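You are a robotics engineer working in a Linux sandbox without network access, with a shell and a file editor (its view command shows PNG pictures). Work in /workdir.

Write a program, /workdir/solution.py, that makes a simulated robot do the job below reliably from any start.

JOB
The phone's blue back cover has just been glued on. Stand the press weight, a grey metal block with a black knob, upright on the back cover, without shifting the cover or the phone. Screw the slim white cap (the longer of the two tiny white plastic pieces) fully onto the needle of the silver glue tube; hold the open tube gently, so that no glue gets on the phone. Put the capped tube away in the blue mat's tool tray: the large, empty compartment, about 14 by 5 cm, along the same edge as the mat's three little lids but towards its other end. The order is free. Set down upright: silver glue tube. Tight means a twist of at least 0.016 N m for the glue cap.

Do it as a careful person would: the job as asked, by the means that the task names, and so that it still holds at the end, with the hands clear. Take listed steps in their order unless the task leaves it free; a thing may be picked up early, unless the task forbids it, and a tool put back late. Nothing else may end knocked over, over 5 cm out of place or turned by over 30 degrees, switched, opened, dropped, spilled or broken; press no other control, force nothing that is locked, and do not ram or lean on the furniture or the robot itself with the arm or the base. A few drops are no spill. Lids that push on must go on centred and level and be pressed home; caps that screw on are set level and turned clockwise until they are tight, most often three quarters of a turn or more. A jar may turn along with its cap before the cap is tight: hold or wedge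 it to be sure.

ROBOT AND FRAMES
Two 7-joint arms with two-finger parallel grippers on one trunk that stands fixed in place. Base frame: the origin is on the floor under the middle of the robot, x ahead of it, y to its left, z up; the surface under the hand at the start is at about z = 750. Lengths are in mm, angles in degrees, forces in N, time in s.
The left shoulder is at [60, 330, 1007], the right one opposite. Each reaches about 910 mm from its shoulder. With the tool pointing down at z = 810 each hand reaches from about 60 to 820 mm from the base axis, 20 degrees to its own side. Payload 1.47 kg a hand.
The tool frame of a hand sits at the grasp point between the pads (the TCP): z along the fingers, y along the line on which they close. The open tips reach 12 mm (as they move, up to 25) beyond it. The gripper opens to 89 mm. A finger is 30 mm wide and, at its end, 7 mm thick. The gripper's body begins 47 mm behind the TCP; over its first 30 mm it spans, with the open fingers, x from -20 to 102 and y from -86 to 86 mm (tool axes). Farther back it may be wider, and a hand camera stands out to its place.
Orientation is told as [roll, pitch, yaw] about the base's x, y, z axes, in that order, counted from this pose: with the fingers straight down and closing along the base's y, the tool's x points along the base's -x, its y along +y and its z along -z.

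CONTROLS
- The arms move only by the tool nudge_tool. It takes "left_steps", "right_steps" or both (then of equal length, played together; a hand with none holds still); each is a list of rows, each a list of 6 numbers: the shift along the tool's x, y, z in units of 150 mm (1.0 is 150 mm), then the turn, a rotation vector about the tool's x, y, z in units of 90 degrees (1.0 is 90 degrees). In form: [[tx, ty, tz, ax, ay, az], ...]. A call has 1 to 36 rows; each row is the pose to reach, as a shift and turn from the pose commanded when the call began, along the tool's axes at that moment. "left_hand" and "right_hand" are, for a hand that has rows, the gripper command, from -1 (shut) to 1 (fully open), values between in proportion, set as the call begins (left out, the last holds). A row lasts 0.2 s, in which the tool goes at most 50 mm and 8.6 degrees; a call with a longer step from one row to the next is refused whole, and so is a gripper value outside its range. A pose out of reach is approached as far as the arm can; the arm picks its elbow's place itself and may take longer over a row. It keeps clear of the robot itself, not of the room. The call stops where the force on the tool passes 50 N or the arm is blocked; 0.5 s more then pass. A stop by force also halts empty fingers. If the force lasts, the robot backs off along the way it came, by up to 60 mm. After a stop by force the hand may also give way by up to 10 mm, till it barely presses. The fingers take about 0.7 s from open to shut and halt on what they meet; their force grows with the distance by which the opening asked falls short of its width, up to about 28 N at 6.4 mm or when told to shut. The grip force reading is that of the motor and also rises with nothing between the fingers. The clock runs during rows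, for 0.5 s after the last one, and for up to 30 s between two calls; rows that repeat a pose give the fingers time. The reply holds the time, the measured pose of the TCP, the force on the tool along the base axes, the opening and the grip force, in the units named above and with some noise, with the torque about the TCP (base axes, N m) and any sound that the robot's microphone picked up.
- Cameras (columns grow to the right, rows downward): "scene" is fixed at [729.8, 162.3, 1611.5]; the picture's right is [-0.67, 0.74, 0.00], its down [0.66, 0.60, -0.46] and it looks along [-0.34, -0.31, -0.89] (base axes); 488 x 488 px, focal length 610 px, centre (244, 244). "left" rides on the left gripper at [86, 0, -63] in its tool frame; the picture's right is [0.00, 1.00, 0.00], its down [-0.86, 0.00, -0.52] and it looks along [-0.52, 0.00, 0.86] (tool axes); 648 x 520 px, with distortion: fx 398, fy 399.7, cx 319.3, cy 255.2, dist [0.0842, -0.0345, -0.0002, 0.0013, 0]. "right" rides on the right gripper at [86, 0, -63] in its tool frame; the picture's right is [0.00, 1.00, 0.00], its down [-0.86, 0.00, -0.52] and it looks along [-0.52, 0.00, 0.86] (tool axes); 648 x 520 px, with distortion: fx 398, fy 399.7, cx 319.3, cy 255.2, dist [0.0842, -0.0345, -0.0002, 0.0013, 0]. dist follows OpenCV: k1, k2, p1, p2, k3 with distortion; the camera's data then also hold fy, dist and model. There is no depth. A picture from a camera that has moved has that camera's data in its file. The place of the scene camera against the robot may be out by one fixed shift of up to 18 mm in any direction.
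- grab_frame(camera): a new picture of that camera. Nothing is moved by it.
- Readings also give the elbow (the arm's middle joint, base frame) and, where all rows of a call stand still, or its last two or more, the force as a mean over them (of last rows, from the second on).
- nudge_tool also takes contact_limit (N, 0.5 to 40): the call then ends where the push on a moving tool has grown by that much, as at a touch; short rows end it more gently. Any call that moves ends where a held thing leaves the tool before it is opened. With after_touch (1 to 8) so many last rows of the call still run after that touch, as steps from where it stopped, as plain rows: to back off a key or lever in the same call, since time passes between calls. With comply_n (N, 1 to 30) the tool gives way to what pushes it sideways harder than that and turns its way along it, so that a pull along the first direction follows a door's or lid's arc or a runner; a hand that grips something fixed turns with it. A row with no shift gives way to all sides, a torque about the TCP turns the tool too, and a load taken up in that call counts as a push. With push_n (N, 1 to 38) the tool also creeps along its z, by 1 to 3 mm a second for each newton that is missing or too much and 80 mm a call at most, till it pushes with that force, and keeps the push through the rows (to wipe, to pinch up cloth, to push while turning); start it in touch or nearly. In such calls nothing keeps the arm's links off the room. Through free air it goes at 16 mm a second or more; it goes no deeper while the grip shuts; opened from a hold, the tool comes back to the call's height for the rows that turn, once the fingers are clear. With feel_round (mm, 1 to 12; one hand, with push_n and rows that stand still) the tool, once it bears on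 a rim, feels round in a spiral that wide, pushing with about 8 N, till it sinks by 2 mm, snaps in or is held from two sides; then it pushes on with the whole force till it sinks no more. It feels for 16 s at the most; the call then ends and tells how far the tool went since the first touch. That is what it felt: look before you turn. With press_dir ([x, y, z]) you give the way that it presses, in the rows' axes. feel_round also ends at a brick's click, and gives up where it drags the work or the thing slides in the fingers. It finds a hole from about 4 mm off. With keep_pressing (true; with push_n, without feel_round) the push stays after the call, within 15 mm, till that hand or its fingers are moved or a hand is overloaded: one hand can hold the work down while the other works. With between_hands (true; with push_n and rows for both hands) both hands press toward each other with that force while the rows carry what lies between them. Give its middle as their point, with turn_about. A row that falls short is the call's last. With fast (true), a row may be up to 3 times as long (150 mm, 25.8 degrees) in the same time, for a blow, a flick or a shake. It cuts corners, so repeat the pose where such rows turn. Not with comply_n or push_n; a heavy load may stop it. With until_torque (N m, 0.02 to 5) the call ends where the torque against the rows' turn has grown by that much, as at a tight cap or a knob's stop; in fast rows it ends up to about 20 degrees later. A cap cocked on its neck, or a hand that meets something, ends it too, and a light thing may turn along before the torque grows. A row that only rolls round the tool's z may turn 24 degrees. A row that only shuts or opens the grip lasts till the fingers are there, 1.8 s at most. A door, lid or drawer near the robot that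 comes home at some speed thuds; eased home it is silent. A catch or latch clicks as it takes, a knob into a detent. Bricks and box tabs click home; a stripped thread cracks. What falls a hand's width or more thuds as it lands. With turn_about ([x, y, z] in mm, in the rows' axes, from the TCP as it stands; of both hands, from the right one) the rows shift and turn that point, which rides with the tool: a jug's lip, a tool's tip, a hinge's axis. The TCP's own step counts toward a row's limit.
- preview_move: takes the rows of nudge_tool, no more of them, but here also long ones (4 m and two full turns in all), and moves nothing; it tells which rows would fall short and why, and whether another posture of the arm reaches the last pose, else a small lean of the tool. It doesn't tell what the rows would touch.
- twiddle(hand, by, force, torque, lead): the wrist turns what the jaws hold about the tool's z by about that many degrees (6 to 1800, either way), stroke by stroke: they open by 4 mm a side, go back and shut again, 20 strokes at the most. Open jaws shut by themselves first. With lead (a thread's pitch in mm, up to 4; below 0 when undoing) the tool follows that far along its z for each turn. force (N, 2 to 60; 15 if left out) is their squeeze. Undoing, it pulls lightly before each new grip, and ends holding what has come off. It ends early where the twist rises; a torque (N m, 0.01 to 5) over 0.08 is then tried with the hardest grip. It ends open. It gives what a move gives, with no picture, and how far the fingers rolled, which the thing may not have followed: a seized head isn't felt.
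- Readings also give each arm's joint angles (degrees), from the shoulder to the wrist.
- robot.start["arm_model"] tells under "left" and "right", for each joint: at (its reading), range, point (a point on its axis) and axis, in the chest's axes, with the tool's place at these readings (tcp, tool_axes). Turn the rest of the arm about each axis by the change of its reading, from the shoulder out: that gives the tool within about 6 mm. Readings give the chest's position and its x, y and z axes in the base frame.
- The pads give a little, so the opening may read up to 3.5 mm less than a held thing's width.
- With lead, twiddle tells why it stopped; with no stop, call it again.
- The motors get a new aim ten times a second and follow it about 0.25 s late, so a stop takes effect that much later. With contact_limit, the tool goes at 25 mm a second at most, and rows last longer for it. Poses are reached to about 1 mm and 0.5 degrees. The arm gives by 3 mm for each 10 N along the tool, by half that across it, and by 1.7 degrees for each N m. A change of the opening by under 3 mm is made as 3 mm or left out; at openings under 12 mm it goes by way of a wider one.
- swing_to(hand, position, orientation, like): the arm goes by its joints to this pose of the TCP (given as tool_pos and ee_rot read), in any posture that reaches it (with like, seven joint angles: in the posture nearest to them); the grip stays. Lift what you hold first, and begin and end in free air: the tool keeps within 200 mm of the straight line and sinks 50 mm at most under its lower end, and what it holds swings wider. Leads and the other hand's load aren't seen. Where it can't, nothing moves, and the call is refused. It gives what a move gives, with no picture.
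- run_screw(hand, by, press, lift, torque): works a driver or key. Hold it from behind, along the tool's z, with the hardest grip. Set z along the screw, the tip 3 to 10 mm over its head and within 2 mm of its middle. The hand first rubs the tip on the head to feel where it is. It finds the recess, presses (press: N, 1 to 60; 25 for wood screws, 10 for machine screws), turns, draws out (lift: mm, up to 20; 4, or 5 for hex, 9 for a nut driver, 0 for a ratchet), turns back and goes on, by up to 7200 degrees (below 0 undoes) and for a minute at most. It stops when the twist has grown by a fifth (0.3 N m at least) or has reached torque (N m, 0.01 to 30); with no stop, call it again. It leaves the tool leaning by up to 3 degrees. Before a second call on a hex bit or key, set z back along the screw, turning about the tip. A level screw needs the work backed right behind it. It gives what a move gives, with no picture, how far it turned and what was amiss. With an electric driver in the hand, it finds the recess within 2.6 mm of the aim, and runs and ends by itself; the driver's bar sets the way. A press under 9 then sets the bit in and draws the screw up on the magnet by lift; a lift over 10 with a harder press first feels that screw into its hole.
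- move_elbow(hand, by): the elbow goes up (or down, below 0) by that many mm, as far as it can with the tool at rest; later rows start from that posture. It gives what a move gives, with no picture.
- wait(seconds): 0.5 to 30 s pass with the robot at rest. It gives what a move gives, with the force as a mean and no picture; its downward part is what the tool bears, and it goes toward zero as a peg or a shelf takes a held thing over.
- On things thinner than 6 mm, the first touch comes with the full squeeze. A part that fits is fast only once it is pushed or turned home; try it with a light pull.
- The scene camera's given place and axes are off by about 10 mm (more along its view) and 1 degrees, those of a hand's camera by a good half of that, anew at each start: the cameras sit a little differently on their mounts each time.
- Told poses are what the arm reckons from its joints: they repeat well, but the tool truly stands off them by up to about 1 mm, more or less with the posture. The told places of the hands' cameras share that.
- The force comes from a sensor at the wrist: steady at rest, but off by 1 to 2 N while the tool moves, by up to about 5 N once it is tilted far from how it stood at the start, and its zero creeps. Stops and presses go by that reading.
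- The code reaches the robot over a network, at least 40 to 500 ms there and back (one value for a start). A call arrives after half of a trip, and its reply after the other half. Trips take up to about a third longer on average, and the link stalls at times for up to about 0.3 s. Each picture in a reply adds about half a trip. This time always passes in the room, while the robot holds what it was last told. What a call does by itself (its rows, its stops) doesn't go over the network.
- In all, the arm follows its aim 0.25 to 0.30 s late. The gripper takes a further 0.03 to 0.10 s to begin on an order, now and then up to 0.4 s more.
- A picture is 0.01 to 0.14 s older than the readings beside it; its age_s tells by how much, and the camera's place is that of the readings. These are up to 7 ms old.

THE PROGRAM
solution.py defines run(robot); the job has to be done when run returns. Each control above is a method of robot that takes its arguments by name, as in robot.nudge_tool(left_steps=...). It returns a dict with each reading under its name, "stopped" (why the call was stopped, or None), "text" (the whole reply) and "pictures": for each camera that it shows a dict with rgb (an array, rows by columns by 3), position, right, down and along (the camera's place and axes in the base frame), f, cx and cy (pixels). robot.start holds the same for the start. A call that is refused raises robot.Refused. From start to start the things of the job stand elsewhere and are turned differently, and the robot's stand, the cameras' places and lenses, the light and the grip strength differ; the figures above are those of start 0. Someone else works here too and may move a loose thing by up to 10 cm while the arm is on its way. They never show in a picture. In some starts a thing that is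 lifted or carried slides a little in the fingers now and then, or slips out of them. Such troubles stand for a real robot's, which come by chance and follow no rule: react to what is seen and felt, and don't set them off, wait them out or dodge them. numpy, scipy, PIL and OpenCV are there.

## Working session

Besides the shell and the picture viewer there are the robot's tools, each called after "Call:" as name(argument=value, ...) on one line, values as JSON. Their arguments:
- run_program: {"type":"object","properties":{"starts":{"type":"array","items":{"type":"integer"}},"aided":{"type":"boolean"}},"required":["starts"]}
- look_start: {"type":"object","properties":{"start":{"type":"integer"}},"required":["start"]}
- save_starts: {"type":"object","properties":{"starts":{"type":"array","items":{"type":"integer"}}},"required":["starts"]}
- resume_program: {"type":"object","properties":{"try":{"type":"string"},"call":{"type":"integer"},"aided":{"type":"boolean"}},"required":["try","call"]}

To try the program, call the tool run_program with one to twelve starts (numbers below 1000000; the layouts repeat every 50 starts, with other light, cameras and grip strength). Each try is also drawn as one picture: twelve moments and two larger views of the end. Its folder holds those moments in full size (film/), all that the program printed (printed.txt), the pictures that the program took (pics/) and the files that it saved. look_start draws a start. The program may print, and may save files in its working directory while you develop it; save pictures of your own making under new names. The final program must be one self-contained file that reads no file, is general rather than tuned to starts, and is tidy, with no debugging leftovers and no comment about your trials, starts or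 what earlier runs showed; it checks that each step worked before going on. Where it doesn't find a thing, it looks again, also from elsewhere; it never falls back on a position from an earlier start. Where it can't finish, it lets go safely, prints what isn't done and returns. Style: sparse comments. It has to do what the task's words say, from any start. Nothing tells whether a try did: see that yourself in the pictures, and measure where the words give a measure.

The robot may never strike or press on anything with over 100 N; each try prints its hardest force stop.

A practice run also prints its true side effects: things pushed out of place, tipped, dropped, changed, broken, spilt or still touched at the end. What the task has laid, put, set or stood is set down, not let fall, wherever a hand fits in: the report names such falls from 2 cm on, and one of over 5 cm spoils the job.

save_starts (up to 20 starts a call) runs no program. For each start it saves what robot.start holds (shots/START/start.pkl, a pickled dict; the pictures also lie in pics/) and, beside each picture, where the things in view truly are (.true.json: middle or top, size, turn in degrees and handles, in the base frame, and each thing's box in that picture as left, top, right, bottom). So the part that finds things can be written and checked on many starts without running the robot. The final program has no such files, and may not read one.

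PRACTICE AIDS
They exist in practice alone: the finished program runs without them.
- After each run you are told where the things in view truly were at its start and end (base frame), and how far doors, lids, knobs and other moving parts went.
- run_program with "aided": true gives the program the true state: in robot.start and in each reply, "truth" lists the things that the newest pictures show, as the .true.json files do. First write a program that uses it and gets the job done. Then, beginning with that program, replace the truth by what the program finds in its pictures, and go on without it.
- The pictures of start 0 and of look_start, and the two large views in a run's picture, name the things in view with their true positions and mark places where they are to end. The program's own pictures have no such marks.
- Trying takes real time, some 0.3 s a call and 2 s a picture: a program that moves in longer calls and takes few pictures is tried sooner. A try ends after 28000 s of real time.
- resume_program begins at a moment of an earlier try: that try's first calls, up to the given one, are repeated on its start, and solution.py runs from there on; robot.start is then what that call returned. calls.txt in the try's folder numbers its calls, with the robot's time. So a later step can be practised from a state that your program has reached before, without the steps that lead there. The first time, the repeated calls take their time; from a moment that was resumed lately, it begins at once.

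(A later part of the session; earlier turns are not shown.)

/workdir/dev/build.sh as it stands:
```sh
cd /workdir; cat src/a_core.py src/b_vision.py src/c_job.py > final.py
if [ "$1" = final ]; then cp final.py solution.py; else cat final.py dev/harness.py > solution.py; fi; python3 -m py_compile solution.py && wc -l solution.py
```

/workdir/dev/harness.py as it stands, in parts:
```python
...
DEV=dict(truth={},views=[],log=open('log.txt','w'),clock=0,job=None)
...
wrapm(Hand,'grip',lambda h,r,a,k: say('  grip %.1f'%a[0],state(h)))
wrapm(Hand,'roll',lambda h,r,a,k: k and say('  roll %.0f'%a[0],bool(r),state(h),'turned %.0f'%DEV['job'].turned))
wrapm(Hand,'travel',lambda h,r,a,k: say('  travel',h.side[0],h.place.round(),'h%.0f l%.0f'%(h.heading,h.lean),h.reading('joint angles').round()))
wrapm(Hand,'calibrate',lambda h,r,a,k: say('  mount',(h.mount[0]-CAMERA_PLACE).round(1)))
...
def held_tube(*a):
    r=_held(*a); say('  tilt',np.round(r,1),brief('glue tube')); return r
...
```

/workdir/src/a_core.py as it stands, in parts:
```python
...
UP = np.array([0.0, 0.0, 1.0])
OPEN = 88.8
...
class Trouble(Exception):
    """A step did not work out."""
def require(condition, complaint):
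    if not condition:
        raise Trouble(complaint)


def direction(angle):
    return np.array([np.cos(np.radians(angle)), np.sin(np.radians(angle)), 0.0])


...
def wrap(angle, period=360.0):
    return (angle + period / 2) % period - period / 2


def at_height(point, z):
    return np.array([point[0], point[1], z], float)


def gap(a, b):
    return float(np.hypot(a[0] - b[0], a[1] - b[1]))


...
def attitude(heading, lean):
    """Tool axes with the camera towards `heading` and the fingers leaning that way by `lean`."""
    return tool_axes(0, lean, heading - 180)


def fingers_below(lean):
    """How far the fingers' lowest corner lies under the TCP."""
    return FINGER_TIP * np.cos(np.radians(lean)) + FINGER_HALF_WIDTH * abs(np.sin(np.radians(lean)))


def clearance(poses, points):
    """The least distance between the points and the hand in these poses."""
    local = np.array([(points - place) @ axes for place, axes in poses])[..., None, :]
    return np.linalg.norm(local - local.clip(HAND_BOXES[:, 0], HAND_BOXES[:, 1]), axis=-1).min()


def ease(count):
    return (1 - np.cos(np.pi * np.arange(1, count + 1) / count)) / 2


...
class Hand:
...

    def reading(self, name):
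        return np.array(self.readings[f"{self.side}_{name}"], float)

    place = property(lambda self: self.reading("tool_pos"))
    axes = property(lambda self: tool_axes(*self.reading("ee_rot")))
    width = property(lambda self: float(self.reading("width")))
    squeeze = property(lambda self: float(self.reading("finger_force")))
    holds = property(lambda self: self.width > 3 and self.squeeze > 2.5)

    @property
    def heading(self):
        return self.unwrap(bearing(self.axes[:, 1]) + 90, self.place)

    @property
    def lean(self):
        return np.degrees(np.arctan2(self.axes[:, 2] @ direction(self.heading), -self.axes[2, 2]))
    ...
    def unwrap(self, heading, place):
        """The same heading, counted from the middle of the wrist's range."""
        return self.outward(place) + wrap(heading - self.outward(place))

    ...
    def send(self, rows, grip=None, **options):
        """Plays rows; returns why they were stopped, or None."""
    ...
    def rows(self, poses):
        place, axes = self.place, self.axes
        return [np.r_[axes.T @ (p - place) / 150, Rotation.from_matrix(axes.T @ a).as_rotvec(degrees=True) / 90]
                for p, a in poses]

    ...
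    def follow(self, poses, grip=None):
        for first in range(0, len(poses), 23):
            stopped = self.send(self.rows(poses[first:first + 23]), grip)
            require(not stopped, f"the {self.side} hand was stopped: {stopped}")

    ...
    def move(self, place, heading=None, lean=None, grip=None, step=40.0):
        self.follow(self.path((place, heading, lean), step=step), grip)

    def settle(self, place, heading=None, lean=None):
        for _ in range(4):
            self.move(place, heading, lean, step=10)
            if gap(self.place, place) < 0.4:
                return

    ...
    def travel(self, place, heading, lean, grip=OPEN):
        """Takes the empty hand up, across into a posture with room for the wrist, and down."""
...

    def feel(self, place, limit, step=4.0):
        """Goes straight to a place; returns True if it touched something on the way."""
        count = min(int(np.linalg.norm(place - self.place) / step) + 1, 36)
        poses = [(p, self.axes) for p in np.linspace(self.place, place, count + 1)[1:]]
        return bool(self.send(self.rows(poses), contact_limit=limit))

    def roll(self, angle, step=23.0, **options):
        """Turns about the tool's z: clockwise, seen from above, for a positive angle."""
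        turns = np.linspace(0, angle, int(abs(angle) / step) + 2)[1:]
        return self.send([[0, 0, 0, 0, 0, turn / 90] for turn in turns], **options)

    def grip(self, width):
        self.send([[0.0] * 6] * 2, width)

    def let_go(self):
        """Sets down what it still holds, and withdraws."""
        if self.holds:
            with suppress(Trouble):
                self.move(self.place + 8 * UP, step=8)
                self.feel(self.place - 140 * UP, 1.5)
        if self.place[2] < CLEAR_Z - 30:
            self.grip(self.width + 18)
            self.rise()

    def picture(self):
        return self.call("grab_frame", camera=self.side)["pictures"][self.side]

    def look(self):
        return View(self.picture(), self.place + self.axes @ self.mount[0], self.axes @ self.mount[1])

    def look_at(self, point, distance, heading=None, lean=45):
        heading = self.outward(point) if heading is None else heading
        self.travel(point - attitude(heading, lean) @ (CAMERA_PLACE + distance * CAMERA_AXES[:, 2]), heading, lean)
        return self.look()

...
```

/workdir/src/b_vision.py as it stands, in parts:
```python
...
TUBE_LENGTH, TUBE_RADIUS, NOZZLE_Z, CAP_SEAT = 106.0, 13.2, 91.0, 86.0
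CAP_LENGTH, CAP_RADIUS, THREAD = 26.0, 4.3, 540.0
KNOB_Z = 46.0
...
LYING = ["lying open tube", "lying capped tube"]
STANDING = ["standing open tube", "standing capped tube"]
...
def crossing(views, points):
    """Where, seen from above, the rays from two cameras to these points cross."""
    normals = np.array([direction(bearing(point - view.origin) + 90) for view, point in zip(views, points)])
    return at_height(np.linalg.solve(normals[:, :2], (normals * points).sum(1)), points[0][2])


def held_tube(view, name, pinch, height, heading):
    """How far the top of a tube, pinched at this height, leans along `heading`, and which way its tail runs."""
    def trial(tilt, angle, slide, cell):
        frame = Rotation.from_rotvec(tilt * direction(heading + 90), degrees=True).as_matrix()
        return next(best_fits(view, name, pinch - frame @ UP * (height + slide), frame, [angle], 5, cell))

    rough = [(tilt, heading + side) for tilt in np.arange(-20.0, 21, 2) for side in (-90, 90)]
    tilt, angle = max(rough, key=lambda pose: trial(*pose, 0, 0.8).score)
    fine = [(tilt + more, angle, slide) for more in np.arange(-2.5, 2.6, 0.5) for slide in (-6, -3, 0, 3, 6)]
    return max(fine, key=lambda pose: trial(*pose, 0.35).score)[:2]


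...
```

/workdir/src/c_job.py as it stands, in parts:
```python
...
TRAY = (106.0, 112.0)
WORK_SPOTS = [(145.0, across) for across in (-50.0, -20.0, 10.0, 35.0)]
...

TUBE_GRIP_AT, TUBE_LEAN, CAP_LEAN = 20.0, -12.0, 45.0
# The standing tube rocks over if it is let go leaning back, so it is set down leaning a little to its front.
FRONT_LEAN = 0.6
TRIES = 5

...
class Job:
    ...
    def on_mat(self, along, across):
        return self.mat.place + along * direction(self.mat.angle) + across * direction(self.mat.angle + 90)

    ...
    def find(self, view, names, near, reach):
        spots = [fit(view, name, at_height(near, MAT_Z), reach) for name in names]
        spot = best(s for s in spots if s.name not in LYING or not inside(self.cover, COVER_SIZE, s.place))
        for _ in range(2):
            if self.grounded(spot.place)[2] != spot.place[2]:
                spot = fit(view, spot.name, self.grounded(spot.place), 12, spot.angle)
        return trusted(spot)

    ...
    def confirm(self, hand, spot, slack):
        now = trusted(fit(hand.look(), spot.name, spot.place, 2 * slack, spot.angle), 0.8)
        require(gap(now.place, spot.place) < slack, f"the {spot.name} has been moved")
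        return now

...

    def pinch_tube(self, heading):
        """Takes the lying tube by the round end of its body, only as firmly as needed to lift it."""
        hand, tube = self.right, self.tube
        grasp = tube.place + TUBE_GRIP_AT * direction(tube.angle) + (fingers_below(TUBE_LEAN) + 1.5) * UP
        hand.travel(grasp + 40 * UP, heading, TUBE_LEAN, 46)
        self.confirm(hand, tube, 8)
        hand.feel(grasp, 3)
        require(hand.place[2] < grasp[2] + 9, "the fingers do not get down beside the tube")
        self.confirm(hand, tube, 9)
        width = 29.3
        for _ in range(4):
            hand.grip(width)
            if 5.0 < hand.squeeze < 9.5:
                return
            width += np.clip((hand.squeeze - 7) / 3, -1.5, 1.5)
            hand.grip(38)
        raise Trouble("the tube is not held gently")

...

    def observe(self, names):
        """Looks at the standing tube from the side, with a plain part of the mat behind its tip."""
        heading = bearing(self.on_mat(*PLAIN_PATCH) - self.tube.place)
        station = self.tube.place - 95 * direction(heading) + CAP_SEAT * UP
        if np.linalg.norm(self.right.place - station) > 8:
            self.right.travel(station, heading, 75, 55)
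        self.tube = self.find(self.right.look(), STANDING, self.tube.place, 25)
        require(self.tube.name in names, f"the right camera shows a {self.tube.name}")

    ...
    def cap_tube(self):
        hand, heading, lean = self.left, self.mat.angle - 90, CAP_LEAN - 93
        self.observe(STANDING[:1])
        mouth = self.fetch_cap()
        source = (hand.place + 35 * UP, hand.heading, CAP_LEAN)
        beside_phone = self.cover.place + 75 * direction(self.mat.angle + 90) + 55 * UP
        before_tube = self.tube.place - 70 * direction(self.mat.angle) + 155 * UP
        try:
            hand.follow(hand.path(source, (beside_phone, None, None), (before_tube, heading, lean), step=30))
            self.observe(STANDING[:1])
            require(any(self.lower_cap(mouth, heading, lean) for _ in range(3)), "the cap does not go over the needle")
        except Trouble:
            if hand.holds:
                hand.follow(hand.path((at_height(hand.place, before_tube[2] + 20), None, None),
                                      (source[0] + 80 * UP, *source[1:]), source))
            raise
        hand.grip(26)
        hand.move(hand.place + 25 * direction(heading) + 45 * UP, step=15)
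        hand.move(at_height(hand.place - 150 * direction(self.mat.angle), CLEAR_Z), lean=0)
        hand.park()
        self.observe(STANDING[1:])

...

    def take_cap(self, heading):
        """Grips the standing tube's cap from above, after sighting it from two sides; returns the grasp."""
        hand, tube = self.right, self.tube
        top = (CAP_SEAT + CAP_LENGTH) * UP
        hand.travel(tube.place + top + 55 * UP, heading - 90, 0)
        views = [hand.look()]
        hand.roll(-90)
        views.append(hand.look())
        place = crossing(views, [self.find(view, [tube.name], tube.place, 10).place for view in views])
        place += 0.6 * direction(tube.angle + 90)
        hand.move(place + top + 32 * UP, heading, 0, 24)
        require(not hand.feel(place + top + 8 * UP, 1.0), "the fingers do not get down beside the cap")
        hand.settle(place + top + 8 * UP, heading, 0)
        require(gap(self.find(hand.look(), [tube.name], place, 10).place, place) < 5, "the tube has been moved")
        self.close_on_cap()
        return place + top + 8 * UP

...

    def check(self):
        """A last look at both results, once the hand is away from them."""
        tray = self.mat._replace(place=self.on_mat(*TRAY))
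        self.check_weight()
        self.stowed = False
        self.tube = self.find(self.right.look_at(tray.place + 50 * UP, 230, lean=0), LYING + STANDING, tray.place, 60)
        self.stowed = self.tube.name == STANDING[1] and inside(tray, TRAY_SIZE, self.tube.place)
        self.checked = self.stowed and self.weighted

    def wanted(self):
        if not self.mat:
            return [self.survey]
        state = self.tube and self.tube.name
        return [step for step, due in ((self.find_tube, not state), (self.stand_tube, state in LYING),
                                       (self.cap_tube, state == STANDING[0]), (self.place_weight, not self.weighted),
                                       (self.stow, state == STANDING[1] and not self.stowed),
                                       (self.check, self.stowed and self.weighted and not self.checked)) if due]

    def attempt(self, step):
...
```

Call:
resume_program(try="036_start0", call=146, aided=true)

```text
start 0: the program ran to its end; ended at 332 s after 113 calls; force stops 0; side effects: glue tube/cap is still touched; picture: runs/038_start0/film.png
truly, at the start (base frame, mm): press weight middle [718.0, -95.0, 776.0], turned 63.0 degrees; phone back cover middle [484.0, 25.0, 762.0], turned -90.0 degrees; glue tube middle [501.0, -112.0, 766.0], turned 171.0 degrees; mat tool tray top [622.0, -137.0, 753.0], turned -90.0 degrees; glue cap middle [483.0, 139.0, 757.0], turned -175.0 degrees; paste jar lid middle [423.0, 300.0, 769.0], turned -90.0 degrees; stained wipe middle [458.0, 271.0, 754.0], its own corners [[463.0, 239.0, 750.0], [457.0, 232.0, 751.0], [450.0, 239.0, 752.0], [450.0, 248.0, 753.0]], 31% lying open; solder paste jar middle [423.0, 300.0, 760.0], turned -90.0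 degrees; holder thumb screw middle [546.0, 282.0, 772.0], turned to 0.0 degrees (shut 0.0, open 360.0); opened phone middle [484.0, 25.0, 757.0], turned -83.0 degrees; screwdriver swivel cap middle [455.0, -286.0, 759.0], turned to 0.0 degrees (shut 0.0, open 360.0); dispensing tip middle [593.0, 151.0, 756.0], turned -144.0 degrees; holder backstop middle [546.0, 282.0, 760.0], slid to 0.0 (shut 0.0, open 20.0); metal opening pick middle [585.0, 105.0, 755.0], turned -90.0 degrees; sensor ribbon middle [462.0, -18.0, 762.0]; precision screwdriver middle [520.0, -297.0, 757.0], turned 81.0 degrees
truly, at the end (base frame, mm): press weight middle [479.0, 23.0, 788.0], turned 91.0 degrees; phone back cover middle [483.0, 25.0, 762.0], turned -90.0 degrees; glue tube middle [497.0, -179.0, 805.0], turned 149.0 degrees; mat tool tray top [623.0, -137.0, 753.0], turned -90.0 degrees; glue cap middle [496.0, -180.0, 850.0], turned -122.0 degrees; screwdriver swivel cap middle [455.0, -286.0, 759.0], turned to 0.0 degrees (shut 0.0, open 360.0); precision screwdriver middle [520.0, -297.0, 757.0], turned 81.0 degrees; silicone repair mat middle [510.0, -30.0, 754.0], turned -90.0 degrees; sensor ribbon middle [462.0, -17.0, 761.0]; opened phone middle [484.0, 25.0, 757.0], turned -83.0 degrees; paste jar lid middle [423.0, 300.0, 769.0], turned -90.0 degrees; solder paste jar middle [423.0, 300.0, 760.0], turned -90.0 degrees; plastic pry card middle [634.0, 3.0, 753.0], turned -90.0 degrees; yellow spudger middle [640.0, 4.0, 757.0], turned -90.0 degrees; stained wipe middle [458.0, 271.0, 754.0], its own corners [[463.0, 239.0, 750.0], [457.0, 232.0, 751.0], [450.0, 239.0, 752.0], [450.0, 248.0, 753.0]], 31% lying open; steel parts dish middle [735.0, -285.0, 758.0],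 turned -90.0 degrees
truly, parts that move: holder thumb screw turns from 0 (shut) to 360 (open) degrees: 0 at the start, 0 to 0 on the way, 0 at the end; screwdriver swivel cap turns from 0 (shut) to 360 (open) degrees: 0 at the start, 0 to 0 on the way, 0 at the end; holder backstop slides from 0 (shut) to 20 (open) mm: 0 at the start, 0 to 0 on the way, 0 at the end; stripper switch slides from 0 (shut) to 8 (open) mm: 0 at the start, 0 to 0 on the way, 0 at the end; sprung holder jaw slides from 0 (shut) to 24 (open) mm: -0 at the start, -0 to -0 on the way, -0 at the end; charger switch slides from 0 (shut) to 10 (open) mm: 0 at the start, 0 to 0 on the way, 0 at the end; right mat lid turns from 0 (shut) to 150 (open) degrees: -0 at the start, -0 to -0 on the way, -0 at the end; middle mat lid turns from 0 (shut) to 150 (open) degrees: -0 at the start, -0 to -0 on the way, -0 at the end
```

```bash
cd /workdir && cut -c1-260 runs/038_start0/log.txt
```

```text
233 start [0. 0. 0. 0.] r [ 493.3 -180.2  872.3] h154 l-0 w 8.0 g 27.8 F [-0.1  0.1  0.1] Tz 0.0 | [492, -180, 806] y179 t0 [492, -180, 851] y63 t0
241 511 [0. 0. 0. 0.] r [ 494.3 -179.6  871.5] h29 l1 w 8.0 g 28.0 F [-2.3 -0.5  9.2] Tz 0.0 | [496, -179, 806] y179 t0 [496, -179, 850] y-62 t0
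clock: 241.7
left_tool_pos: [399.9, 380.3, 999.6]
left_ee_rot: [0.0, 0.1, 89.9]
left_ft_force: [-0.2, 0.1, -0.1]
left_ft_torque: [-0.01, -0.04, 0.0]
left_width: 88.8
left_finger_force: 0.1
left_joint angles: [-7.0, -25.8, -1.3, 136.3, -0.5, 69.5, -98.1]
left_elbow: [-20.0, 321.0, 1293.9]
right_tool_pos: [494.3, -179.8, 871.5]
right_ee_rot: [0.3, 0.8, -154.8]
right_ft_force: [-2.1, -0.5, 9.5]
right_still pressing with: 10
right_ft_torque: [0.02, 0.1, 0.0]
right_width: 8.0
right_finger_force: 28.6
right_joint angles: [13.3, 4.9, 5.9, 128.2, -1.0, 46.1, -5.4]
right_elbow: [134.0, -307.1, 1293.8]
right joints allow a turn about the tool's z of: [180.0, -170.0]
chest position: [-0.2, -0.1, 1007.1]
chest axes: [[1.0, 0.0, 0.0002], [0.0, 1.0, -0.0001], [-0.0002, 0.0001, 1.0]]
246 515 [0. 0. 0. 0.] [] r [ 494.5 -179.7  871.5] h25 l1 w 8.0 g 27.7 F [-0.8 -0.5  9. ] Tz 0.0 | [496, -179, 806] y179 t0 [496, -179, 850] y-65 t1
251 519 [0.01 0.01 0.01 0.01] [] r [ 495.1 -179.1  871.4] h21 l1 w 8.0 g 28.1 F [-0.9 -0.4 10.4] Tz 0.01 | [497, -179, 806] y179 t0 [497, -179, 850] y-70 t1
257 523 [0.01 0.01 0.   0.  ] [] r [ 495.3 -179.2  871.3] h17 l1 w 8.0 g 27.4 F [-0.4 -0.1 10.3] Tz 0.0 | [497, -179, 806] y178 t1 [497, -179, 850] y-74 t1
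262 527 [0. 0. 0. 0.] [] r [ 495.3 -179.4  871.3] h13 l1 w 8.0 g 27.7 F [-0.1 -0.1 10.2] Tz 0.0 | [497, -179, 806] y178 t1 [497, -179, 850] y-77 t1
268 531 [0.01 0.   0.   0.  ] [] r [ 495.1 -179.4  871.2] h9 l1 w 8.0 g 27.5 F [-0.1 -0.1 10.1] Tz 0.0 | [497, -179, 805] y178 t1 [497, -179, 850] y-81 t1
273 535 [0.01 0.01 0.01 0.01] [] r [ 495.1 -179.1  871.2] h5 l1 w 8.0 g 27.6 F [-0.2 -0.1 10.2] Tz 0.01 | [497, -179, 806] y177 t1 [497, -179, 850] y-85 t1
278 539 [0.01 0.01 0.   0.  ] [] r [ 495.6 -178.7  871.2] h1 l1 w 8.0 g 28.2 F [-0.4 -0.2 10.4] Tz 0.0 | [497, -179, 806] y176 t1 [497, -179, 850] y-89 t0
284 543 [0.02 0.01 0.   0.  ] [] r [ 495.5 -178.7  871.2] h-3 l1 w 8.0 g 28.1 F [-0.3  0.  10.2] Tz 0.0 | [497, -179, 806] y176 t1 [497, -179, 850] y-94 t1
289 547 [0.02 0.   0.   0.  ] [] r [ 495.5 -179.1  871.1] h-7 l1 w 8.0 g 28.2 F [-0.4  0.  10.2] Tz 0.0 | [497, -179, 805] y174 t1 [497, -179, 850] y-97 t1
295 551 [0.02 0.01 0.   0.  ] [] r [ 495.4 -179.7  871.2] h-11 l1 w 8.4 g 28.2 F [-0.3  0.1  9.9] Tz 0.0 | [497, -179, 805] y171 t1 [497, -180, 850] y-100 t1
300 555 [0.03 0.01 0.   0.  ] [] r [ 495.4 -179.9  871.1] h-15 l1 w 8.4 g 28.0 F [-0.2  0.  10. ] Tz 0.0 | [497, -179, 805] y169 t1 [497, -180, 850] y-102 t1
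305 559 [0.05 0.02 0.01 0.  ] [] r [ 495.6 -179.2  871.1] h-19 l1 w 8.4 g 27.4 F [-0.5 -0.1 10.2] Tz 0.0 | [497, -179, 805] y166 t1 [497, -179, 850] y-105 t0
311 563 [0.03 0.01 0.   0.  ] [] r [ 495.7 -178.9  871.1] h-23 l1 w 8.4 g 27.8 F [-0.3 -0.1 10.1] Tz 0.0 | [497, -179, 805] y163 t1 [497, -180, 850] y-108 t1
316 566 [0.04 0.01 0.   0.  ] [] r [ 495.5 -179.   871. ] h-27 l1 w 8.4 g 27.9 F [-0.4 -0.1 10. ] Tz 0.0 | [497, -179, 805] y159 t1 [497, -180, 850] y-112 t1
322 571 [0.04 0.02 0.01 0.  ] [] r [ 495.2 -179.1  871. ] h-31 l1 w 8.4 g 28.0 F [-0.2 -0.3 10. ] Tz 0.0 | [497, -179, 805] y156 t1 [496, -180, 850] y-115 t1
327 575 [0.03 0.01 0.   0.  ] [] r [ 495.5 -178.6  871. ] h-35 l1 w 8.4 g 27.4 F [-0.6 -0.1 10.1] Tz 0.0 | [497, -179, 805] y152 t1 [497, -179, 850] y-119 t1
332 579 [0.03 0.01 0.   0.  ] [] r [ 495.3 -178.9  870.9] h-39 l1 w 8.4 g 27.7 F [-0.2 -0.3 10.1] Tz 0.0 | [497, -179, 805] y149 t1 [496, -180, 850] y-122 t1
```

```bash
cd /workdir && cat dev/sh.py; python3 dev/sh.py 037_start7 3 0.62 4 5 10 11 12 13
```

```text
import sys; sys.path.insert(0,'dev')
from data import *
V,C=load(sys.argv[1]); sc=float(sys.argv[3])
ims=[]
for k in sys.argv[4:]:
    im=cv2.resize(V[int(k)].rgb,None,fx=sc,fy=sc,interpolation=cv2.INTER_AREA); cv2.putText(im,k,(3,15),0,0.6,(255,0,0),2); ims.append(im)
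sheet(ims,int(sys.argv[2]))
```

View /workdir/pics/m.png

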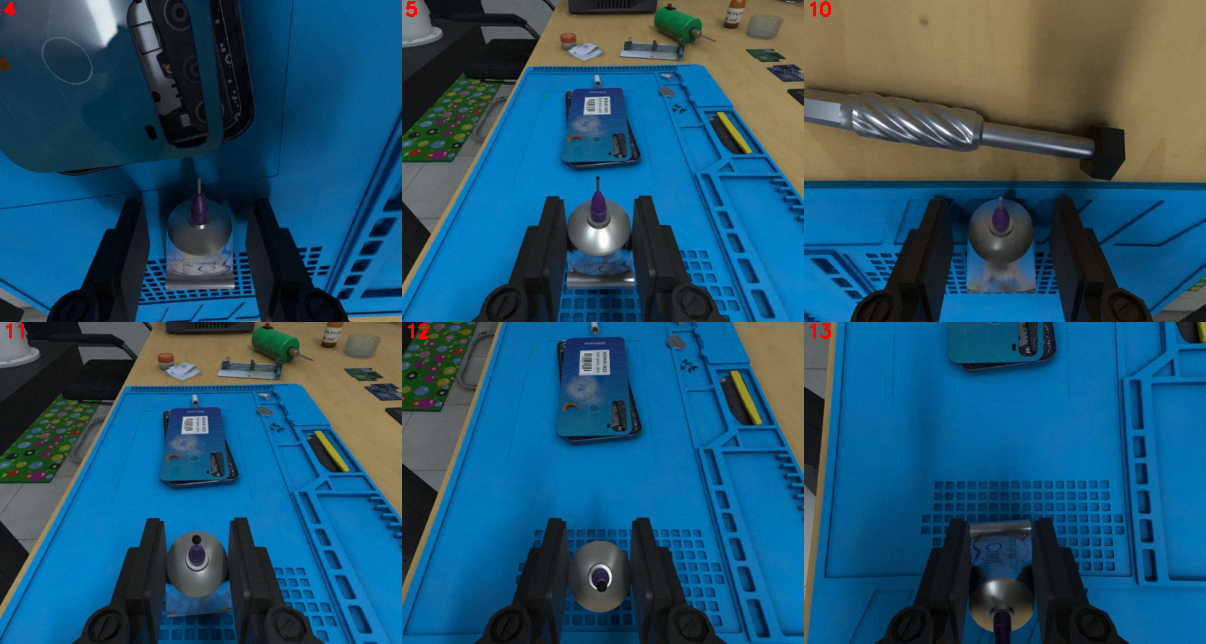

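```bash
cd /workdir && grep "fit v" runs/037_start28/log.txt | awk '$1>360 && $1<392' | cut -c1-130; grep "fit v" runs/037_start28/log.txt | awk '$1>248 && $1<254' | cut -c1-130; python3 dev/sh.py 037_start35 3 0.62 42 43 44 24 25 26
```

```text
367      fit v40 standing capped tube r10 [ 495.6 -222.2  753. ] a350 sc 0.81 err [0.6 0.8] | [495, -223, 806] y-10 t0
367      fit v41 standing capped tube r10 [ 494.1 -223.   753. ] a344 sc 0.82 err [-0.9  0. ] | [495, -223, 806] y-10 t0
371      fit v42 standing capped tube r10 [ 494.5 -223.1  753. ] a344 sc 0.71 err [-0.5 -0.1] | [495, -223, 806] y-10 t0
391      fit v43 standing capped tube r15 [ 571.1 -185.6  753. ] a86 sc 0.73 err [ 0.1 -1.6] | [571, -184, 806] y90 t0
252      fit v26 standing capped tube r15 [ 586.4 -165.8  753. ] a40 sc 0.42 err [-32.6  43.2] | [619, -209, 761] y-125 t84
```

View /workdir/pics/m.png

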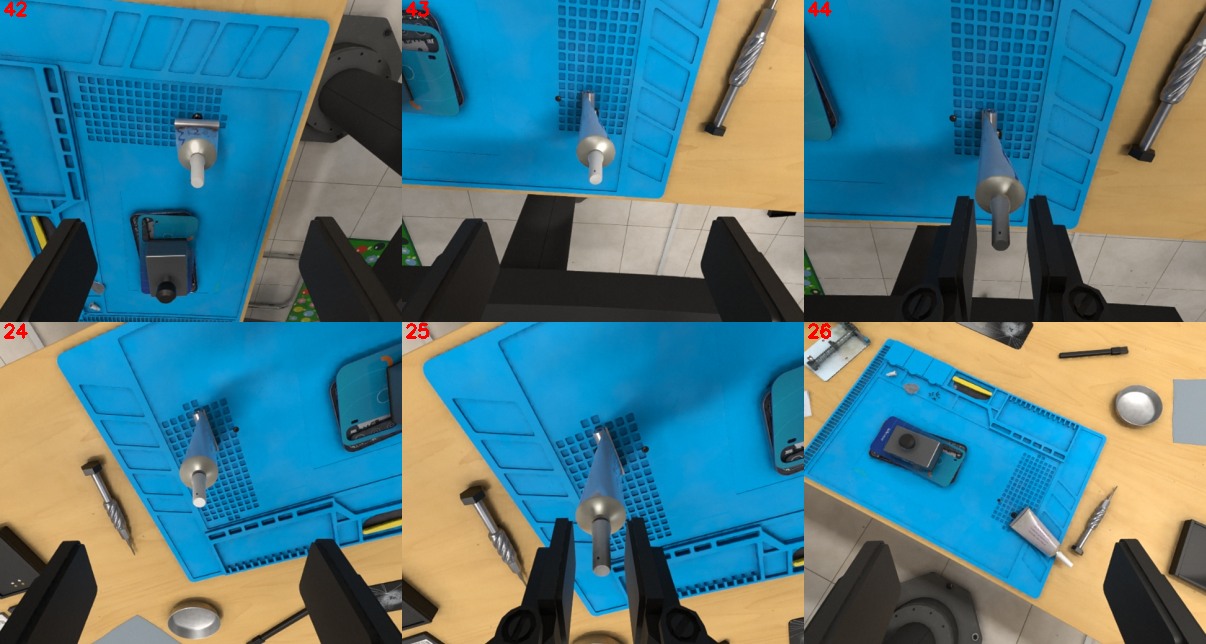

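```bash
cd /workdir && cp -r src dev/src_ctx4 && python3 - <<'E'
import re
def sub(path,old,new):
    s=open(path).read(); assert s.count(old)==1,(path,old[:60],s.count(old)); open(path,'w').write(s.replace(old,new))
def between(path,a,b,new):
    s=open(path).read(); i=s.index(a); j=s.index(b,i); open(path,'w').write(s[:i]+new+s[j:])
A,B,C='src/a_core.py','src/b_vision.py','src/c_job.py'
between(A,'    def feel(self','    def let_go(self','''    def feel(self, place, limit, step=4.0):
        """Goes straight to a place; returns True if it is stopped by a touch, twice at the same spot."""
        for again in range(5):
            start = self.place
            count = min(int(np.linalg.norm(place - start) / step) + 1, 36)
            poses = [(p, self.axes) for p in np.linspace(start, place, count + 1)[1:]]
            if not self.send(self.rows(poses), contact_limit=limit):
                return False
            if again and np.linalg.norm(self.place - start) < 1.5:
                break
        return True

    def roll(self, angle, step=23.0, pause=0, **options):
        """Turns about the tool's z: clockwise, seen from above, for a positive angle."""
        turns = np.r_[np.zeros(pause), np.linspace(0, angle, int(abs(angle) / step) + 2)[1:]]
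        return self.send([[0, 0, 0, 0, 0, turn / 90] for turn in turns], **options)

    def grip(self, width, rows=2):
        self.send(np.zeros((rows, 6)), width)

    def release_cap(self):
        """Opens only a little at first, so that the fingers catch the standing tube if it rocks."""
        self.grip(13, 8)
        self.grip(26)

''')
sub(A,'''    def look_at(self, point, distance, heading=None, lean=45):
        heading = self.outward(point) if heading is None else heading
''','''    def look_at(self, point, distance, heading=None, lean=None):
        heading = self.outward(point) if heading is None else heading
        lean = np.clip((gap(self.shoulder, point) - 260) / 8, 15, 45) if lean is None else lean
''')
sub(A,'''    holds = property(''','''    twist = property(lambda self: self.reading("ft_torque")[2])
    holds = property(''')
sub(B,'for tilt in np.arange(-20.0, 21, 2)','for tilt in np.arange(-24.0, 25, 2)')
sub(B,'for slide in (-6, -3, 0, 3, 6)]','for slide in (-4, 0, 4, 8, 12)]')
sub(C,'''TUBE_GRIP_AT, TUBE_LEAN, CAP_LEAN = 20.0, -12.0, 45.0''','''TUBE_GRIP_AT, CAP_LEAN = 20.0, 45.0
GENTLE, FIRM, TIGHT_TWIST = 7.0, 14.0, 0.025''')
sub(C,'FRONT_LEAN = 0.6\nTRIES = 5','FRONT_LEAN = 1.0\nTRIES = 8')
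between(C,'    def pinch_tube(self','    def observe(self','''    def pinch_tube(self):
        """Takes the lying tube by the round end of its body; until it is sealed, only as firmly as needed."""
        hand, tube, force = self.right, self.tube, FIRM if self.tight else GENTLE
        for lean in (-12, 0):
            grasp = tube.place + TUBE_GRIP_AT * direction(tube.angle) + (fingers_below(lean) + 1.5) * UP
            knob = self.cover.place[None] + KNOB_Z * UP
            if not self.weighted or clearance([(grasp, attitude(tube.angle, lean))], knob) > 25:
                break
        hand.travel(grasp + 40 * UP, tube.angle, lean, 46)
        self.confirm(hand, tube, 8)
        hand.feel(grasp, 3)
        require(hand.place[2] < grasp[2] + 9, "the fingers do not get down beside the tube")
        self.confirm(hand, tube, 9)
        width = 31.3 - force / 3.5
        for _ in range(4):
            hand.grip(width)
            if 0.72 < hand.squeeze / force < 1.36:
                return
            width += np.clip((hand.squeeze - force) / 3, -2, 2)
            hand.grip(38)
        raise Trouble("the tube is not held with the right force")

    def stand_tube(self):
        hand, tube = self.right, self.tube
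        self.pinch_tube()
        tail = tube.place - TUBE_LENGTH / 2 * direction(tube.angle) + TUBE_RADIUS * UP
        held = hand.axes.T @ (tail - hand.place)
        spot = min((self.on_mat(*s) for s in WORK_SPOTS), key=lambda p: abs(p[0] - 490))
        start, heading, lean = hand.heading, hand.unwrap(self.mat.angle + 180, spot), hand.lean
        poses = [(hand.place + lift * UP, hand.axes) for lift in (2, 6, 10)]
        for tilt in (90 + FRONT_LEAN) * ease(20 + int(abs(heading - start) / 5)):
            share = 1 - np.cos(np.radians(tilt))
            axes = attitude(start + share * (heading - start), lean + tilt)
            poses.append((tail + share * (spot + 8 * UP - tail) + 10 * UP - axes @ held, axes))
        hand.follow(poses)
        height = TUBE_LENGTH / 2 + TUBE_GRIP_AT
        pinch = hand.axes.T @ (height * UP) + held
        for _ in range(4):
            name = STANDING[LYING.index(tube.name)]
            tilt, angle = held_tube(hand.look(), name, hand.place + hand.axes @ pinch, height, hand.heading)
            excess = tilt - FRONT_LEAN * direction(angle + 90) @ direction(hand.heading)
            if abs(excess) < 0.6:
                break
            hand.move(hand.place, lean=hand.lean + excess)
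        require(hand.feel(hand.place - 36 * UP, 1.0, 1.3), "the tube does not touch the mat")
        hand.grip(55, 5)
        self.tube = tube._replace(place=spot)
        self.observe(STANDING)

''')
sub(C,'''        hand.grip(26)
        hand.move(hand.place + 25''','''        self.turned, self.tight = 0.0, False
        hand.release_cap()
        hand.move(hand.place + 25''')
between(C,'    def take_cap(self','    def check(self','''    def take_cap(self):
        """Sights the standing tube from two sides and grips its cap from above, with the pads along its tail."""
        hand, top = self.right, (CAP_SEAT + CAP_LENGTH) * UP
        outward = hand.outward(self.tube.place)
        heading = outward + min(135 + wrap(self.tube.angle - outward - 135, 180), 155)
        if gap(hand.place, self.tube.place) > 10:
            hand.travel(self.tube.place + top + 55 * UP, heading - 90, 0)
        else:
            hand.move(self.tube.place + top + 55 * UP, lean=0, step=15)
            hand.grip(OPEN)
            hand.roll(hand.heading - heading + 90)
        views = [hand.look()]
        hand.roll(-90)
        views.append(hand.look())
        spots = [self.find(view, STANDING[1:], self.tube.place, 15) for view in views]
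        self.tube = spots[0]._replace(place=crossing(views, [spot.place for spot in spots]))
        grasp = self.tube.place + 0.6 * direction(self.tube.angle + 90) + top + 8 * UP
        hand.move(grasp + 24 * UP, heading, 0, 24)
        require(not hand.feel(grasp, 1.0), "the fingers do not get down beside the cap")
        hand.settle(grasp, heading, 0)
        hand.grip(0)
        require(6 < hand.width < 11, "the cap is not between the fingers")

    def tighten(self):
        """Screws the cap down by half turns, pressing the tube onto the mat so that it does not turn along freely."""
        hand = self.right
        self.observe(STANDING[1:])
        for _ in range(5):
            self.take_cap()
            slack, end = hand.twist, hand.heading - 187
            while hand.heading > end + 10 and not self.tight:
                before = hand.heading
                hand.roll(hand.heading - end - 6, 12, push_n=6, until_torque=0.05)
                hand.roll(6, pause=5, push_n=9)
                require(hand.heading < before - 2, "the wrist does not turn any further")
                self.turned += before - hand.heading
                self.tight = self.turned > THREAD - 60 and hand.twist - slack > TIGHT_TWIST
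            hand.send(np.zeros((7, 6)), push_n=2)
            hand.release_cap()
            if self.tight:
                hand.move(hand.place + 50 * UP, step=15)
                return
        raise Trouble("the cap does not get tight")

    def stow(self):
        hand, tray = self.right, self.mat._replace(place=self.on_mat(*TRAY))
        self.observe(STANDING[1:])
        self.take_cap()
        outward = hand.outward(tray.place)
        heading = outward + wrap(hand.heading + tray.angle - self.tube.angle - outward, 180)
        hand.move(hand.place + 18 * UP, step=8)
        hand.move(at_height(tray.place, hand.place[2]), heading, 0, step=25)
        require(hand.feel(hand.place - 26 * UP, 1.0, 0.9), "the tube does not touch the tray")
        hand.release_cap()
        hand.move(hand.place + 50 * UP, step=12)
        self.stowed = True

''')
sub(C,'''(self.cap_tube, state == STANDING[0]), (self.place_weight, not self.weighted),
''','''(self.cap_tube, state == STANDING[0]),
                                       (self.tighten, state == STANDING[1] and not self.tight),
                                       (self.place_weight, not self.weighted),
''')
sub('dev/harness.py',"'turned %.0f'%DEV['job'].turned))","'turned %.0f'%DEV['job'].turned))\nwrapm(Hand,'release_cap',lambda h,r,a,k: None)")
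E
bash dev/build.sh
```

```text
867 solution.py
```

Call:
run_program(starts=[7,35,28,30], aided=true)

```text
start 7: the program ran to its end; ended at 411 s after 228 calls; force stops 0; side effects: none; picture: runs/039_start7/film.png
truly, at the start (base frame, mm): press weight middle [855.0, -333.0, 776.0], turned -5.0 degrees; phone back cover middle [484.0, -25.0, 762.0], turned -90.0 degrees; glue tube middle [501.0, -162.0, 766.0], turned 171.0 degrees; mat tool tray top [622.0, -187.0, 753.0], turned -90.0 degrees; glue cap middle [483.0, 89.0, 757.0], turned -175.0 degrees; precision screwdriver middle [520.0, -347.0, 757.0], turned 81.0 degrees; screwdriver swivel cap middle [455.0, -336.0, 759.0], turned to 0.0 degrees (shut 0.0, open 360.0); paste jar lid middle [423.0, 250.0, 769.0], turned -90.0 degrees; stained wipe middle [458.0, 221.0, 754.0], its own corners [[463.0, 189.0, 750.0], [457.0, 182.0, 751.0], [450.0, 189.0, 752.0], [450.0, 198.0, 753.0]], 31% lying open; holder thumb screw middle [546.0, 232.0, 772.0], turned to 0.0 degrees (shut 0.0, open 360.0); opened phone middle [484.0, -25.0, 757.0], turned -83.0 degrees; solder paste jar middle [423.0, 250.0, 760.0], turned -90.0 degrees; dispensing tip middle [593.0, 101.0, 756.0], turned -144.0 degrees; metal opening pick middle [585.0, 55.0, 755.0], turned -90.0 degrees; holder backstop middle [546.0, 232.0, 760.0], slid to 0.0 (shut 0.0, open 20.0); sensor ribbon middle [462.0, -68.0, 762.0]
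truly, at the end (base frame, mm): press weight middle [483.0, -24.0, 788.0], turned -79.0 degrees; phone back cover middle [484.0, -25.0, 762.0], turned -90.0 degrees; glue tube middle [620.0, -187.0, 806.0], turned -89.0 degrees; mat tool tray top [623.0, -187.0, 753.0], turned -90.0 degrees; screwdriver swivel cap middle [455.0, -336.0, 759.0], turned to 0.0 degrees (shut 0.0, open 360.0); paste jar lid middle [423.0, 250.0, 769.0], turned -90.0 degrees; precision screwdriver middle [520.0, -347.0, 757.0], turned 81.0 degrees; solder paste jar middle [423.0, 250.0, 760.0], turned -90.0 degrees; stained wipe middle [458.0, 221.0, 754.0], its own corners [[463.0, 189.0, 750.0], [457.0, 182.0, 751.0], [450.0, 189.0, 752.0], [450.0, 198.0, 753.0]], 31% lying open; battery charger middle [533.0, -547.0, 758.0], turned -90.0 degrees; glue cap middle [620.0, -187.0, 850.0], turned -3.0 degrees; charger switch middle [506.0, -599.0, 769.0], slid to 0.0 (shut 0.0, open 10.0); sprung holder jaw middle [592.0, 222.0, 762.0], slid to -0.0 (shut 0.0, open 24.0); glue stripper motor middle [651.0, 316.0, 774.0], turned 22.0 degrees; circuit board holder middle [589.0, 225.0, 760.0], turned -102.0 degrees; stripper rod middle [678.0, 249.0, 773.0], turned to 0.0 degrees (shut 0.0, open 360.0)
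truly, parts that move: screwdriver swivel cap turns from 0 (shut) to 360 (open) degrees: 0 at the start, 0 to 0 on the way, 0 at the end; holder thumb screw turns from 0 (shut) to 360 (open) degrees: 0 at the start, 0 to 0 on the way, 0 at the end; holder backstop slides from 0 (shut) to 20 (open) mm: 0 at the start, 0 to 0 on the way, 0 at the end; stripper switch slides from 0 (shut) to 8 (open) mm: 0 at the start, 0 to 0 on the way, 0 at the end; sprung holder jaw slides from 0 (shut) to 24 (open) mm: -0 at the start, -0 to -0 on the way, -0 at the end; charger switch slides from 0 (shut) to 10 (open) mm: 0 at the start, 0 to 0 on the way, 0 at the end; right mat lid turns from 0 (shut) to 150 (open) degrees: -0 at the start, -0 to -0 on the way, -0 at the end; middle mat lid turns from 0 (shut) to 150 (open) degrees: -0 at the start, -0 to -0 on the way, -0 at the end
stand_tube: the lying open tube is not where it was looked for

start 35: the program ran to its end; ended at 490 s after 266 calls; force stops 0; side effects: none; picture: runs/039_start35/film.png
truly, at the start (base frame, mm): press weight middle [885.0, -232.0, 776.0], turned -171.0 degrees; phone back cover middle [534.0, 75.0, 762.0], turned -90.0 degrees; glue tube middle [551.0, -62.0, 766.0], turned 171.0 degrees; mat tool tray top [672.0, -87.0, 753.0], turned -90.0 degrees; screwdriver swivel cap middle [505.0, -236.0, 759.0], turned to 0.0 degrees (shut 0.0, open 360.0); precision screwdriver middle [570.0, -247.0, 757.0], turned 81.0 degrees; sensor ribbon middle [512.0, 32.0, 762.0]; opened phone middle [534.0, 75.0, 757.0], turned -83.0 degrees; glue cap middle [533.0, 189.0, 757.0], turned -175.0 degrees; silicone repair mat middle [560.0, 19.0, 754.0], turned -90.0 degrees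; paste jar lid middle [473.0, 350.0, 769.0], turned -90.0 degrees; stained wipe middle [508.0, 321.0, 754.0], its own corners [[513.0, 289.0, 750.0], [507.0, 282.0, 751.0], [500.0, 289.0, 752.0], [500.0, 298.0, 753.0]], 31% lying open; solder paste jar middle [473.0, 350.0, 760.0], turned -90.0 degrees; battery charger middle [583.0, -447.0, 758.0], turned -90.0 degrees; metal opening pick middle [635.0, 155.0, 755.0], turned -90.0 degrees; dispensing tip middle [643.0, 201.0, 756.0], turned -144.0 degrees
truly, at the end (base frame, mm): press weight middle [531.0, 75.0, 788.0], turned -86.0 degrees; phone back cover middle [534.0, 75.0, 762.0], turned -90.0 degrees; glue tube middle [672.0, -85.0, 806.0], turned 90.0 degrees; mat tool tray top [673.0, -87.0, 753.0], turned -90.0 degrees; paste jar lid middle [473.0, 350.0, 769.0], turned -90.0 degrees; stained wipe middle [508.0, 321.0, 754.0], its own corners [[513.0, 289.0, 750.0], [507.0, 282.0, 751.0], [500.0, 289.0, 752.0], [500.0, 298.0, 753.0]], 31% lying open; charger switch middle [556.0, -499.0, 769.0], slid to 0.0 (shut 0.0, open 10.0); battery charger middle [583.0, -447.0, 758.0], turned -90.0 degrees; precision screwdriver middle [570.0, -247.0, 757.0], turned 81.0 degrees; temperature dial middle [477.0, 634.0, 801.0], turned to 0.0 degrees (shut 0.0, open 240.0); circuit board holder middle [639.0, 325.0, 760.0], turned -102.0 degrees; glue stripper motor middle [701.0, 416.0, 774.0], turned 22.0 degrees; spare battery middle [700.0, -445.0, 752.0], turned -87.0 degrees; stripper rod middle [728.0, 349.0, 773.0], turned to 0.0 degrees (shut 0.0, open 360.0); metal opening pick middle [636.0, 155.0, 755.0], turned -90.0 degrees; left mat lid middle [685.0, 208.0, 759.0], turned to -0.0 degrees (shut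 0.0, open 150.0)
truly, parts that move: screwdriver swivel cap turns from 0 (shut) to 360 (open) degrees: 0 at the start, 0 to 0 on the way, 0 at the end; holder thumb screw turns from 0 (shut) to 360 (open) degrees: 0 at the start, 0 to 0 on the way, 0 at the end; holder backstop slides from 0 (shut) to 20 (open) mm: 0 at the start, 0 to 0 on the way, 0 at the end; temperature dial turns from 0 (shut) to 240 (open) degrees: 0 at the start, 0 to 0 on the way, 0 at the end; sprung holder jaw slides from 0 (shut) to 24 (open) mm: -0 at the start, -0 to -0 on the way, -0 at the end; stripper switch slides from 0 (shut) to 8 (open) mm: 0 at the start, 0 to 0 on the way, 0 at the end; charger switch slides from 0 (shut) to 10 (open) mm: 0 at the start, 0 to 0 on the way, 0 at the end; right mat lid turns from 0 (shut) to 150 (open) degrees: -0 at the start, -0 to -0 on the way, -0 at the end
check: swing_to was refused: it found no way there; nothing moved
stow: swing_to was refused: it found no way there; nothing moved
stow: swing_to was refused: it found no way there; nothing moved
stow: swing_to was refused: it found no way there; nothing moved
stow: swing_to was refused: it found no way there; nothing moved
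stow: swing_to was refused: it found no way there; nothing moved
stow: swing_to was refused: it found no way there; nothing moved
stow: swing_to was refused: it found no way there; nothing moved
Not done: the tube is not standing in the tray.

start 28: the program ran to its end; ended at 360 s after 211 calls; force stops 0; side effects: none; picture: runs/039_start28/film.png
truly, at the start (base frame, mm): press weight middle [666.0, -212.0, 776.0], turned -62.0 degrees; phone back cover middle [434.0, -25.0, 762.0], turned -90.0 degrees; glue tube middle [451.0, -162.0, 766.0], turned 171.0 degrees; mat tool tray top [572.0, -187.0, 753.0], turned -90.0 degrees; precision screwdriver middle [470.0, -347.0, 757.0], turned 81.0 degrees; screwdriver swivel cap middle [405.0, -336.0, 759.0], turned to 0.0 degrees (shut 0.0, open 360.0); glue cap middle [433.0, 89.0, 757.0], turned -175.0 degrees; dispensing tip middle [543.0, 101.0, 756.0], turned -144.0 degrees; metal opening pick middle [535.0, 55.0, 755.0], turned -90.0 degrees; holder thumb screw middle [496.0, 232.0, 772.0], turned to 0.0 degrees (shut 0.0, open 360.0); battery charger middle [483.0, -547.0, 758.0], turned -90.0 degrees; left mat lid middle [585.0, 108.0, 759.0], turned to -0.0 degrees (shut 0.0, open 150.0); opened phone middle [434.0, -25.0, 757.0], turned -83.0 degrees; middle mat lid middle [585.0, 66.0, 759.0], turned to -0.0 degrees (shut 0.0, open 150.0); holder backstop middle [496.0, 232.0, 760.0], slid to 0.0 (shut 0.0, open 20.0); stained wipe middle [408.0, 221.0, 754.0], its own corners [[413.0, 189.0, 750.0], [407.0, 182.0, 751.0], [400.0, 189.0, 752.0], [400.0, 198.0, 753.0]], 31% lying open
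truly, at the end (base frame, mm): press weight middle [433.0, -25.0, 788.0], turned -89.0 degrees; phone back cover middle [434.0, -25.0, 762.0], turned -90.0 degrees; glue tube middle [570.0, -185.0, 806.0], turned 90.0 degrees; mat tool tray top [573.0, -187.0, 753.0], turned -90.0 degrees; screwdriver swivel cap middle [405.0, -336.0, 759.0], turned to 0.0 degrees (shut 0.0, open 360.0); precision screwdriver middle [470.0, -347.0, 757.0], turned 81.0 degrees; paste jar lid middle [373.0, 250.0, 769.0], turned -90.0 degrees; solder paste jar middle [373.0, 250.0, 760.0], turned -90.0 degrees; stained wipe middle [408.0, 221.0, 754.0], its own corners [[413.0, 189.0, 750.0], [407.0, 182.0, 751.0], [400.0, 189.0, 752.0], [400.0, 198.0, 753.0]], 31% lying open; glue cap middle [570.0, -185.0, 850.0], turned 177.0 degrees; purple wire middle [306.0, 371.0, 713.0]; battery charger middle [483.0, -547.0, 758.0], turned -90.0 degrees; glue stripper motor middle [601.0, 316.0, 774.0], turned 22.0 degrees; sprung holder jaw middle [542.0, 222.0, 762.0], slid to -0.0 (shut 0.0, open 24.0); charger switch middle [456.0, -599.0, 769.0], slid to 0.0 (shut 0.0, open 10.0); circuit board holder middle [539.0, 225.0, 760.0], turned -102.0 degrees
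truly, parts that move: screwdriver swivel cap turns from 0 (shut) to 360 (open) degrees: 0 at the start, 0 to 0 on the way, 0 at the end; holder thumb screw turns from 0 (shut) to 360 (open) degrees: 0 at the start, 0 to 0 on the way, 0 at the end; left mat lid turns from 0 (shut) to 150 (open) degrees: -0 at the start, -0 to -0 on the way, -0 at the end; middle mat lid turns from 0 (shut) to 150 (open) degrees: -0 at the start, -0 to -0 on the way, -0 at the end; holder backstop slides from 0 (shut) to 20 (open) mm: 0 at the start, 0 to 0 on the way, 0 at the end; stripper switch slides from 0 (shut) to 8 (open) mm: 0 at the start, 0 to 0 on the way, 0 at the end; sprung holder jaw slides from 0 (shut) to 24 (open) mm: -0 at the start, -0 to -0 on the way, -0 at the end; right mat lid turns from 0 (shut) to 150 (open) degrees: -0 at the start, -0 to -0 on the way, -0 at the end

start 30: the program ran to its end; ended at 352 s after 205 calls; force stops 0; side effects: none; picture: runs/039_start30/film.png
truly, at the start (base frame, mm): press weight middle [669.0, 60.0, 776.0], turned 107.0 degrees; phone back cover middle [434.0, 75.0, 762.0], turned -90.0 degrees; glue tube middle [451.0, -62.0, 766.0], turned 171.0 degrees; mat tool tray top [573.0, -87.0, 753.0], turned -90.0 degrees; glue cap middle [432.0, 189.0, 757.0], turned -175.0 degrees; holder thumb screw middle [496.0, 332.0, 772.0], turned to 0.0 degrees (shut 0.0, open 360.0); paste jar lid middle [373.0, 350.0, 769.0], turned -90.0 degrees; stained wipe middle [408.0, 321.0, 754.0], its own corners [[413.0, 289.0, 750.0], [407.0, 282.0, 751.0], [400.0, 290.0, 752.0], [400.0, 299.0, 753.0]], 31% lying open; dispensing tip middle [543.0, 201.0, 756.0], turned -144.0 degrees; opened phone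 middle [434.0, 75.0, 757.0], turned -83.0 degrees; metal opening pick middle [535.0, 155.0, 755.0], turned -90.0 degrees; holder backstop middle [496.0, 332.0, 760.0], slid to 0.0 (shut 0.0, open 20.0); solder paste jar middle [373.0, 350.0, 760.0], turned -90.0 degrees; sprung holder jaw middle [542.0, 322.0, 762.0], slid to -0.0 (shut 0.0, open 24.0); sensor ribbon middle [412.0, 32.0, 762.0]; left mat lid middle [585.0, 209.0, 759.0], turned to -0.0 degrees (shut 0.0, open 150.0)
truly, at the end (base frame, mm): press weight middle [434.0, 73.0, 788.0], turned 100.0 degrees; phone back cover middle [434.0, 75.0, 762.0], turned -90.0 degrees; glue tube middle [572.0, -86.0, 806.0], turned 89.0 degrees; paste jar lid middle [373.0, 350.0, 769.0], turned -90.0 degrees; solder paste jar middle [373.0, 350.0, 760.0], turned -90.0 degrees; stained wipe middle [408.0, 321.0, 754.0], its own corners [[413.0, 289.0, 750.0], [407.0, 282.0, 751.0], [400.0, 290.0, 752.0], [400.0, 299.0, 753.0]], 31% lying open; battery charger middle [483.0, -447.0, 758.0], turned -90.0 degrees; charger switch middle [456.0, -499.0, 769.0], slid to 0.0 (shut 0.0, open 10.0); screwdriver swivel cap middle [405.0, -236.0, 759.0], turned to 0.0 degrees (shut 0.0, open 360.0); sprung holder jaw middle [542.0, 322.0, 762.0], slid to -0.0 (shut 0.0, open 24.0); precision screwdriver middle [470.0, -247.0, 757.0], turned 81.0 degrees; circuit board holder middle [539.0, 325.0, 760.0], turned -102.0 degrees; glue stripper motor middle [601.0, 416.0, 774.0], turned 22.0 degrees; holder side jaw middle [593.0, 325.0, 762.0], slid to 0.0 (shut 0.0, open 16.0); stripper rod middle [628.0, 350.0, 773.0], turned to 0.0 degrees (shut 0.0, open 360.0); spare battery middle [600.0, -445.0, 752.0], turned -87.0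 degrees
truly, parts that move: holder thumb screw turns from 0 (shut) to 360 (open) degrees: 0 at the start, 0 to 0 on the way, 0 at the end; holder backstop slides from 0 (shut) to 20 (open) mm: 0 at the start, 0 to 0 on the way, 0 at the end; sprung holder jaw slides from 0 (shut) to 24 (open) mm: -0 at the start, -0 to -0 on the way, -0 at the end; left mat lid turns from 0 (shut) to 150 (open) degrees: -0 at the start, -0 to -0 on the way, -0 at the end; stripper switch slides from 0 (shut) to 8 (open) mm: 0 at the start, 0 to 0 on the way, 0 at the end; holder side jaw slides from 0 (shut) to 16 (open) mm: 0 at the start, 0 to 0 on the way, 0 at the end; screwdriver swivel cap turns from 0 (shut) to 360 (open) degrees: 0 at the start, 0 to 0 on the way, 0 at the end; right mat lid turns from 0 (shut) to 150 (open) degrees: -0 at the start, -0 to -0 on the way, -0 at the end
```

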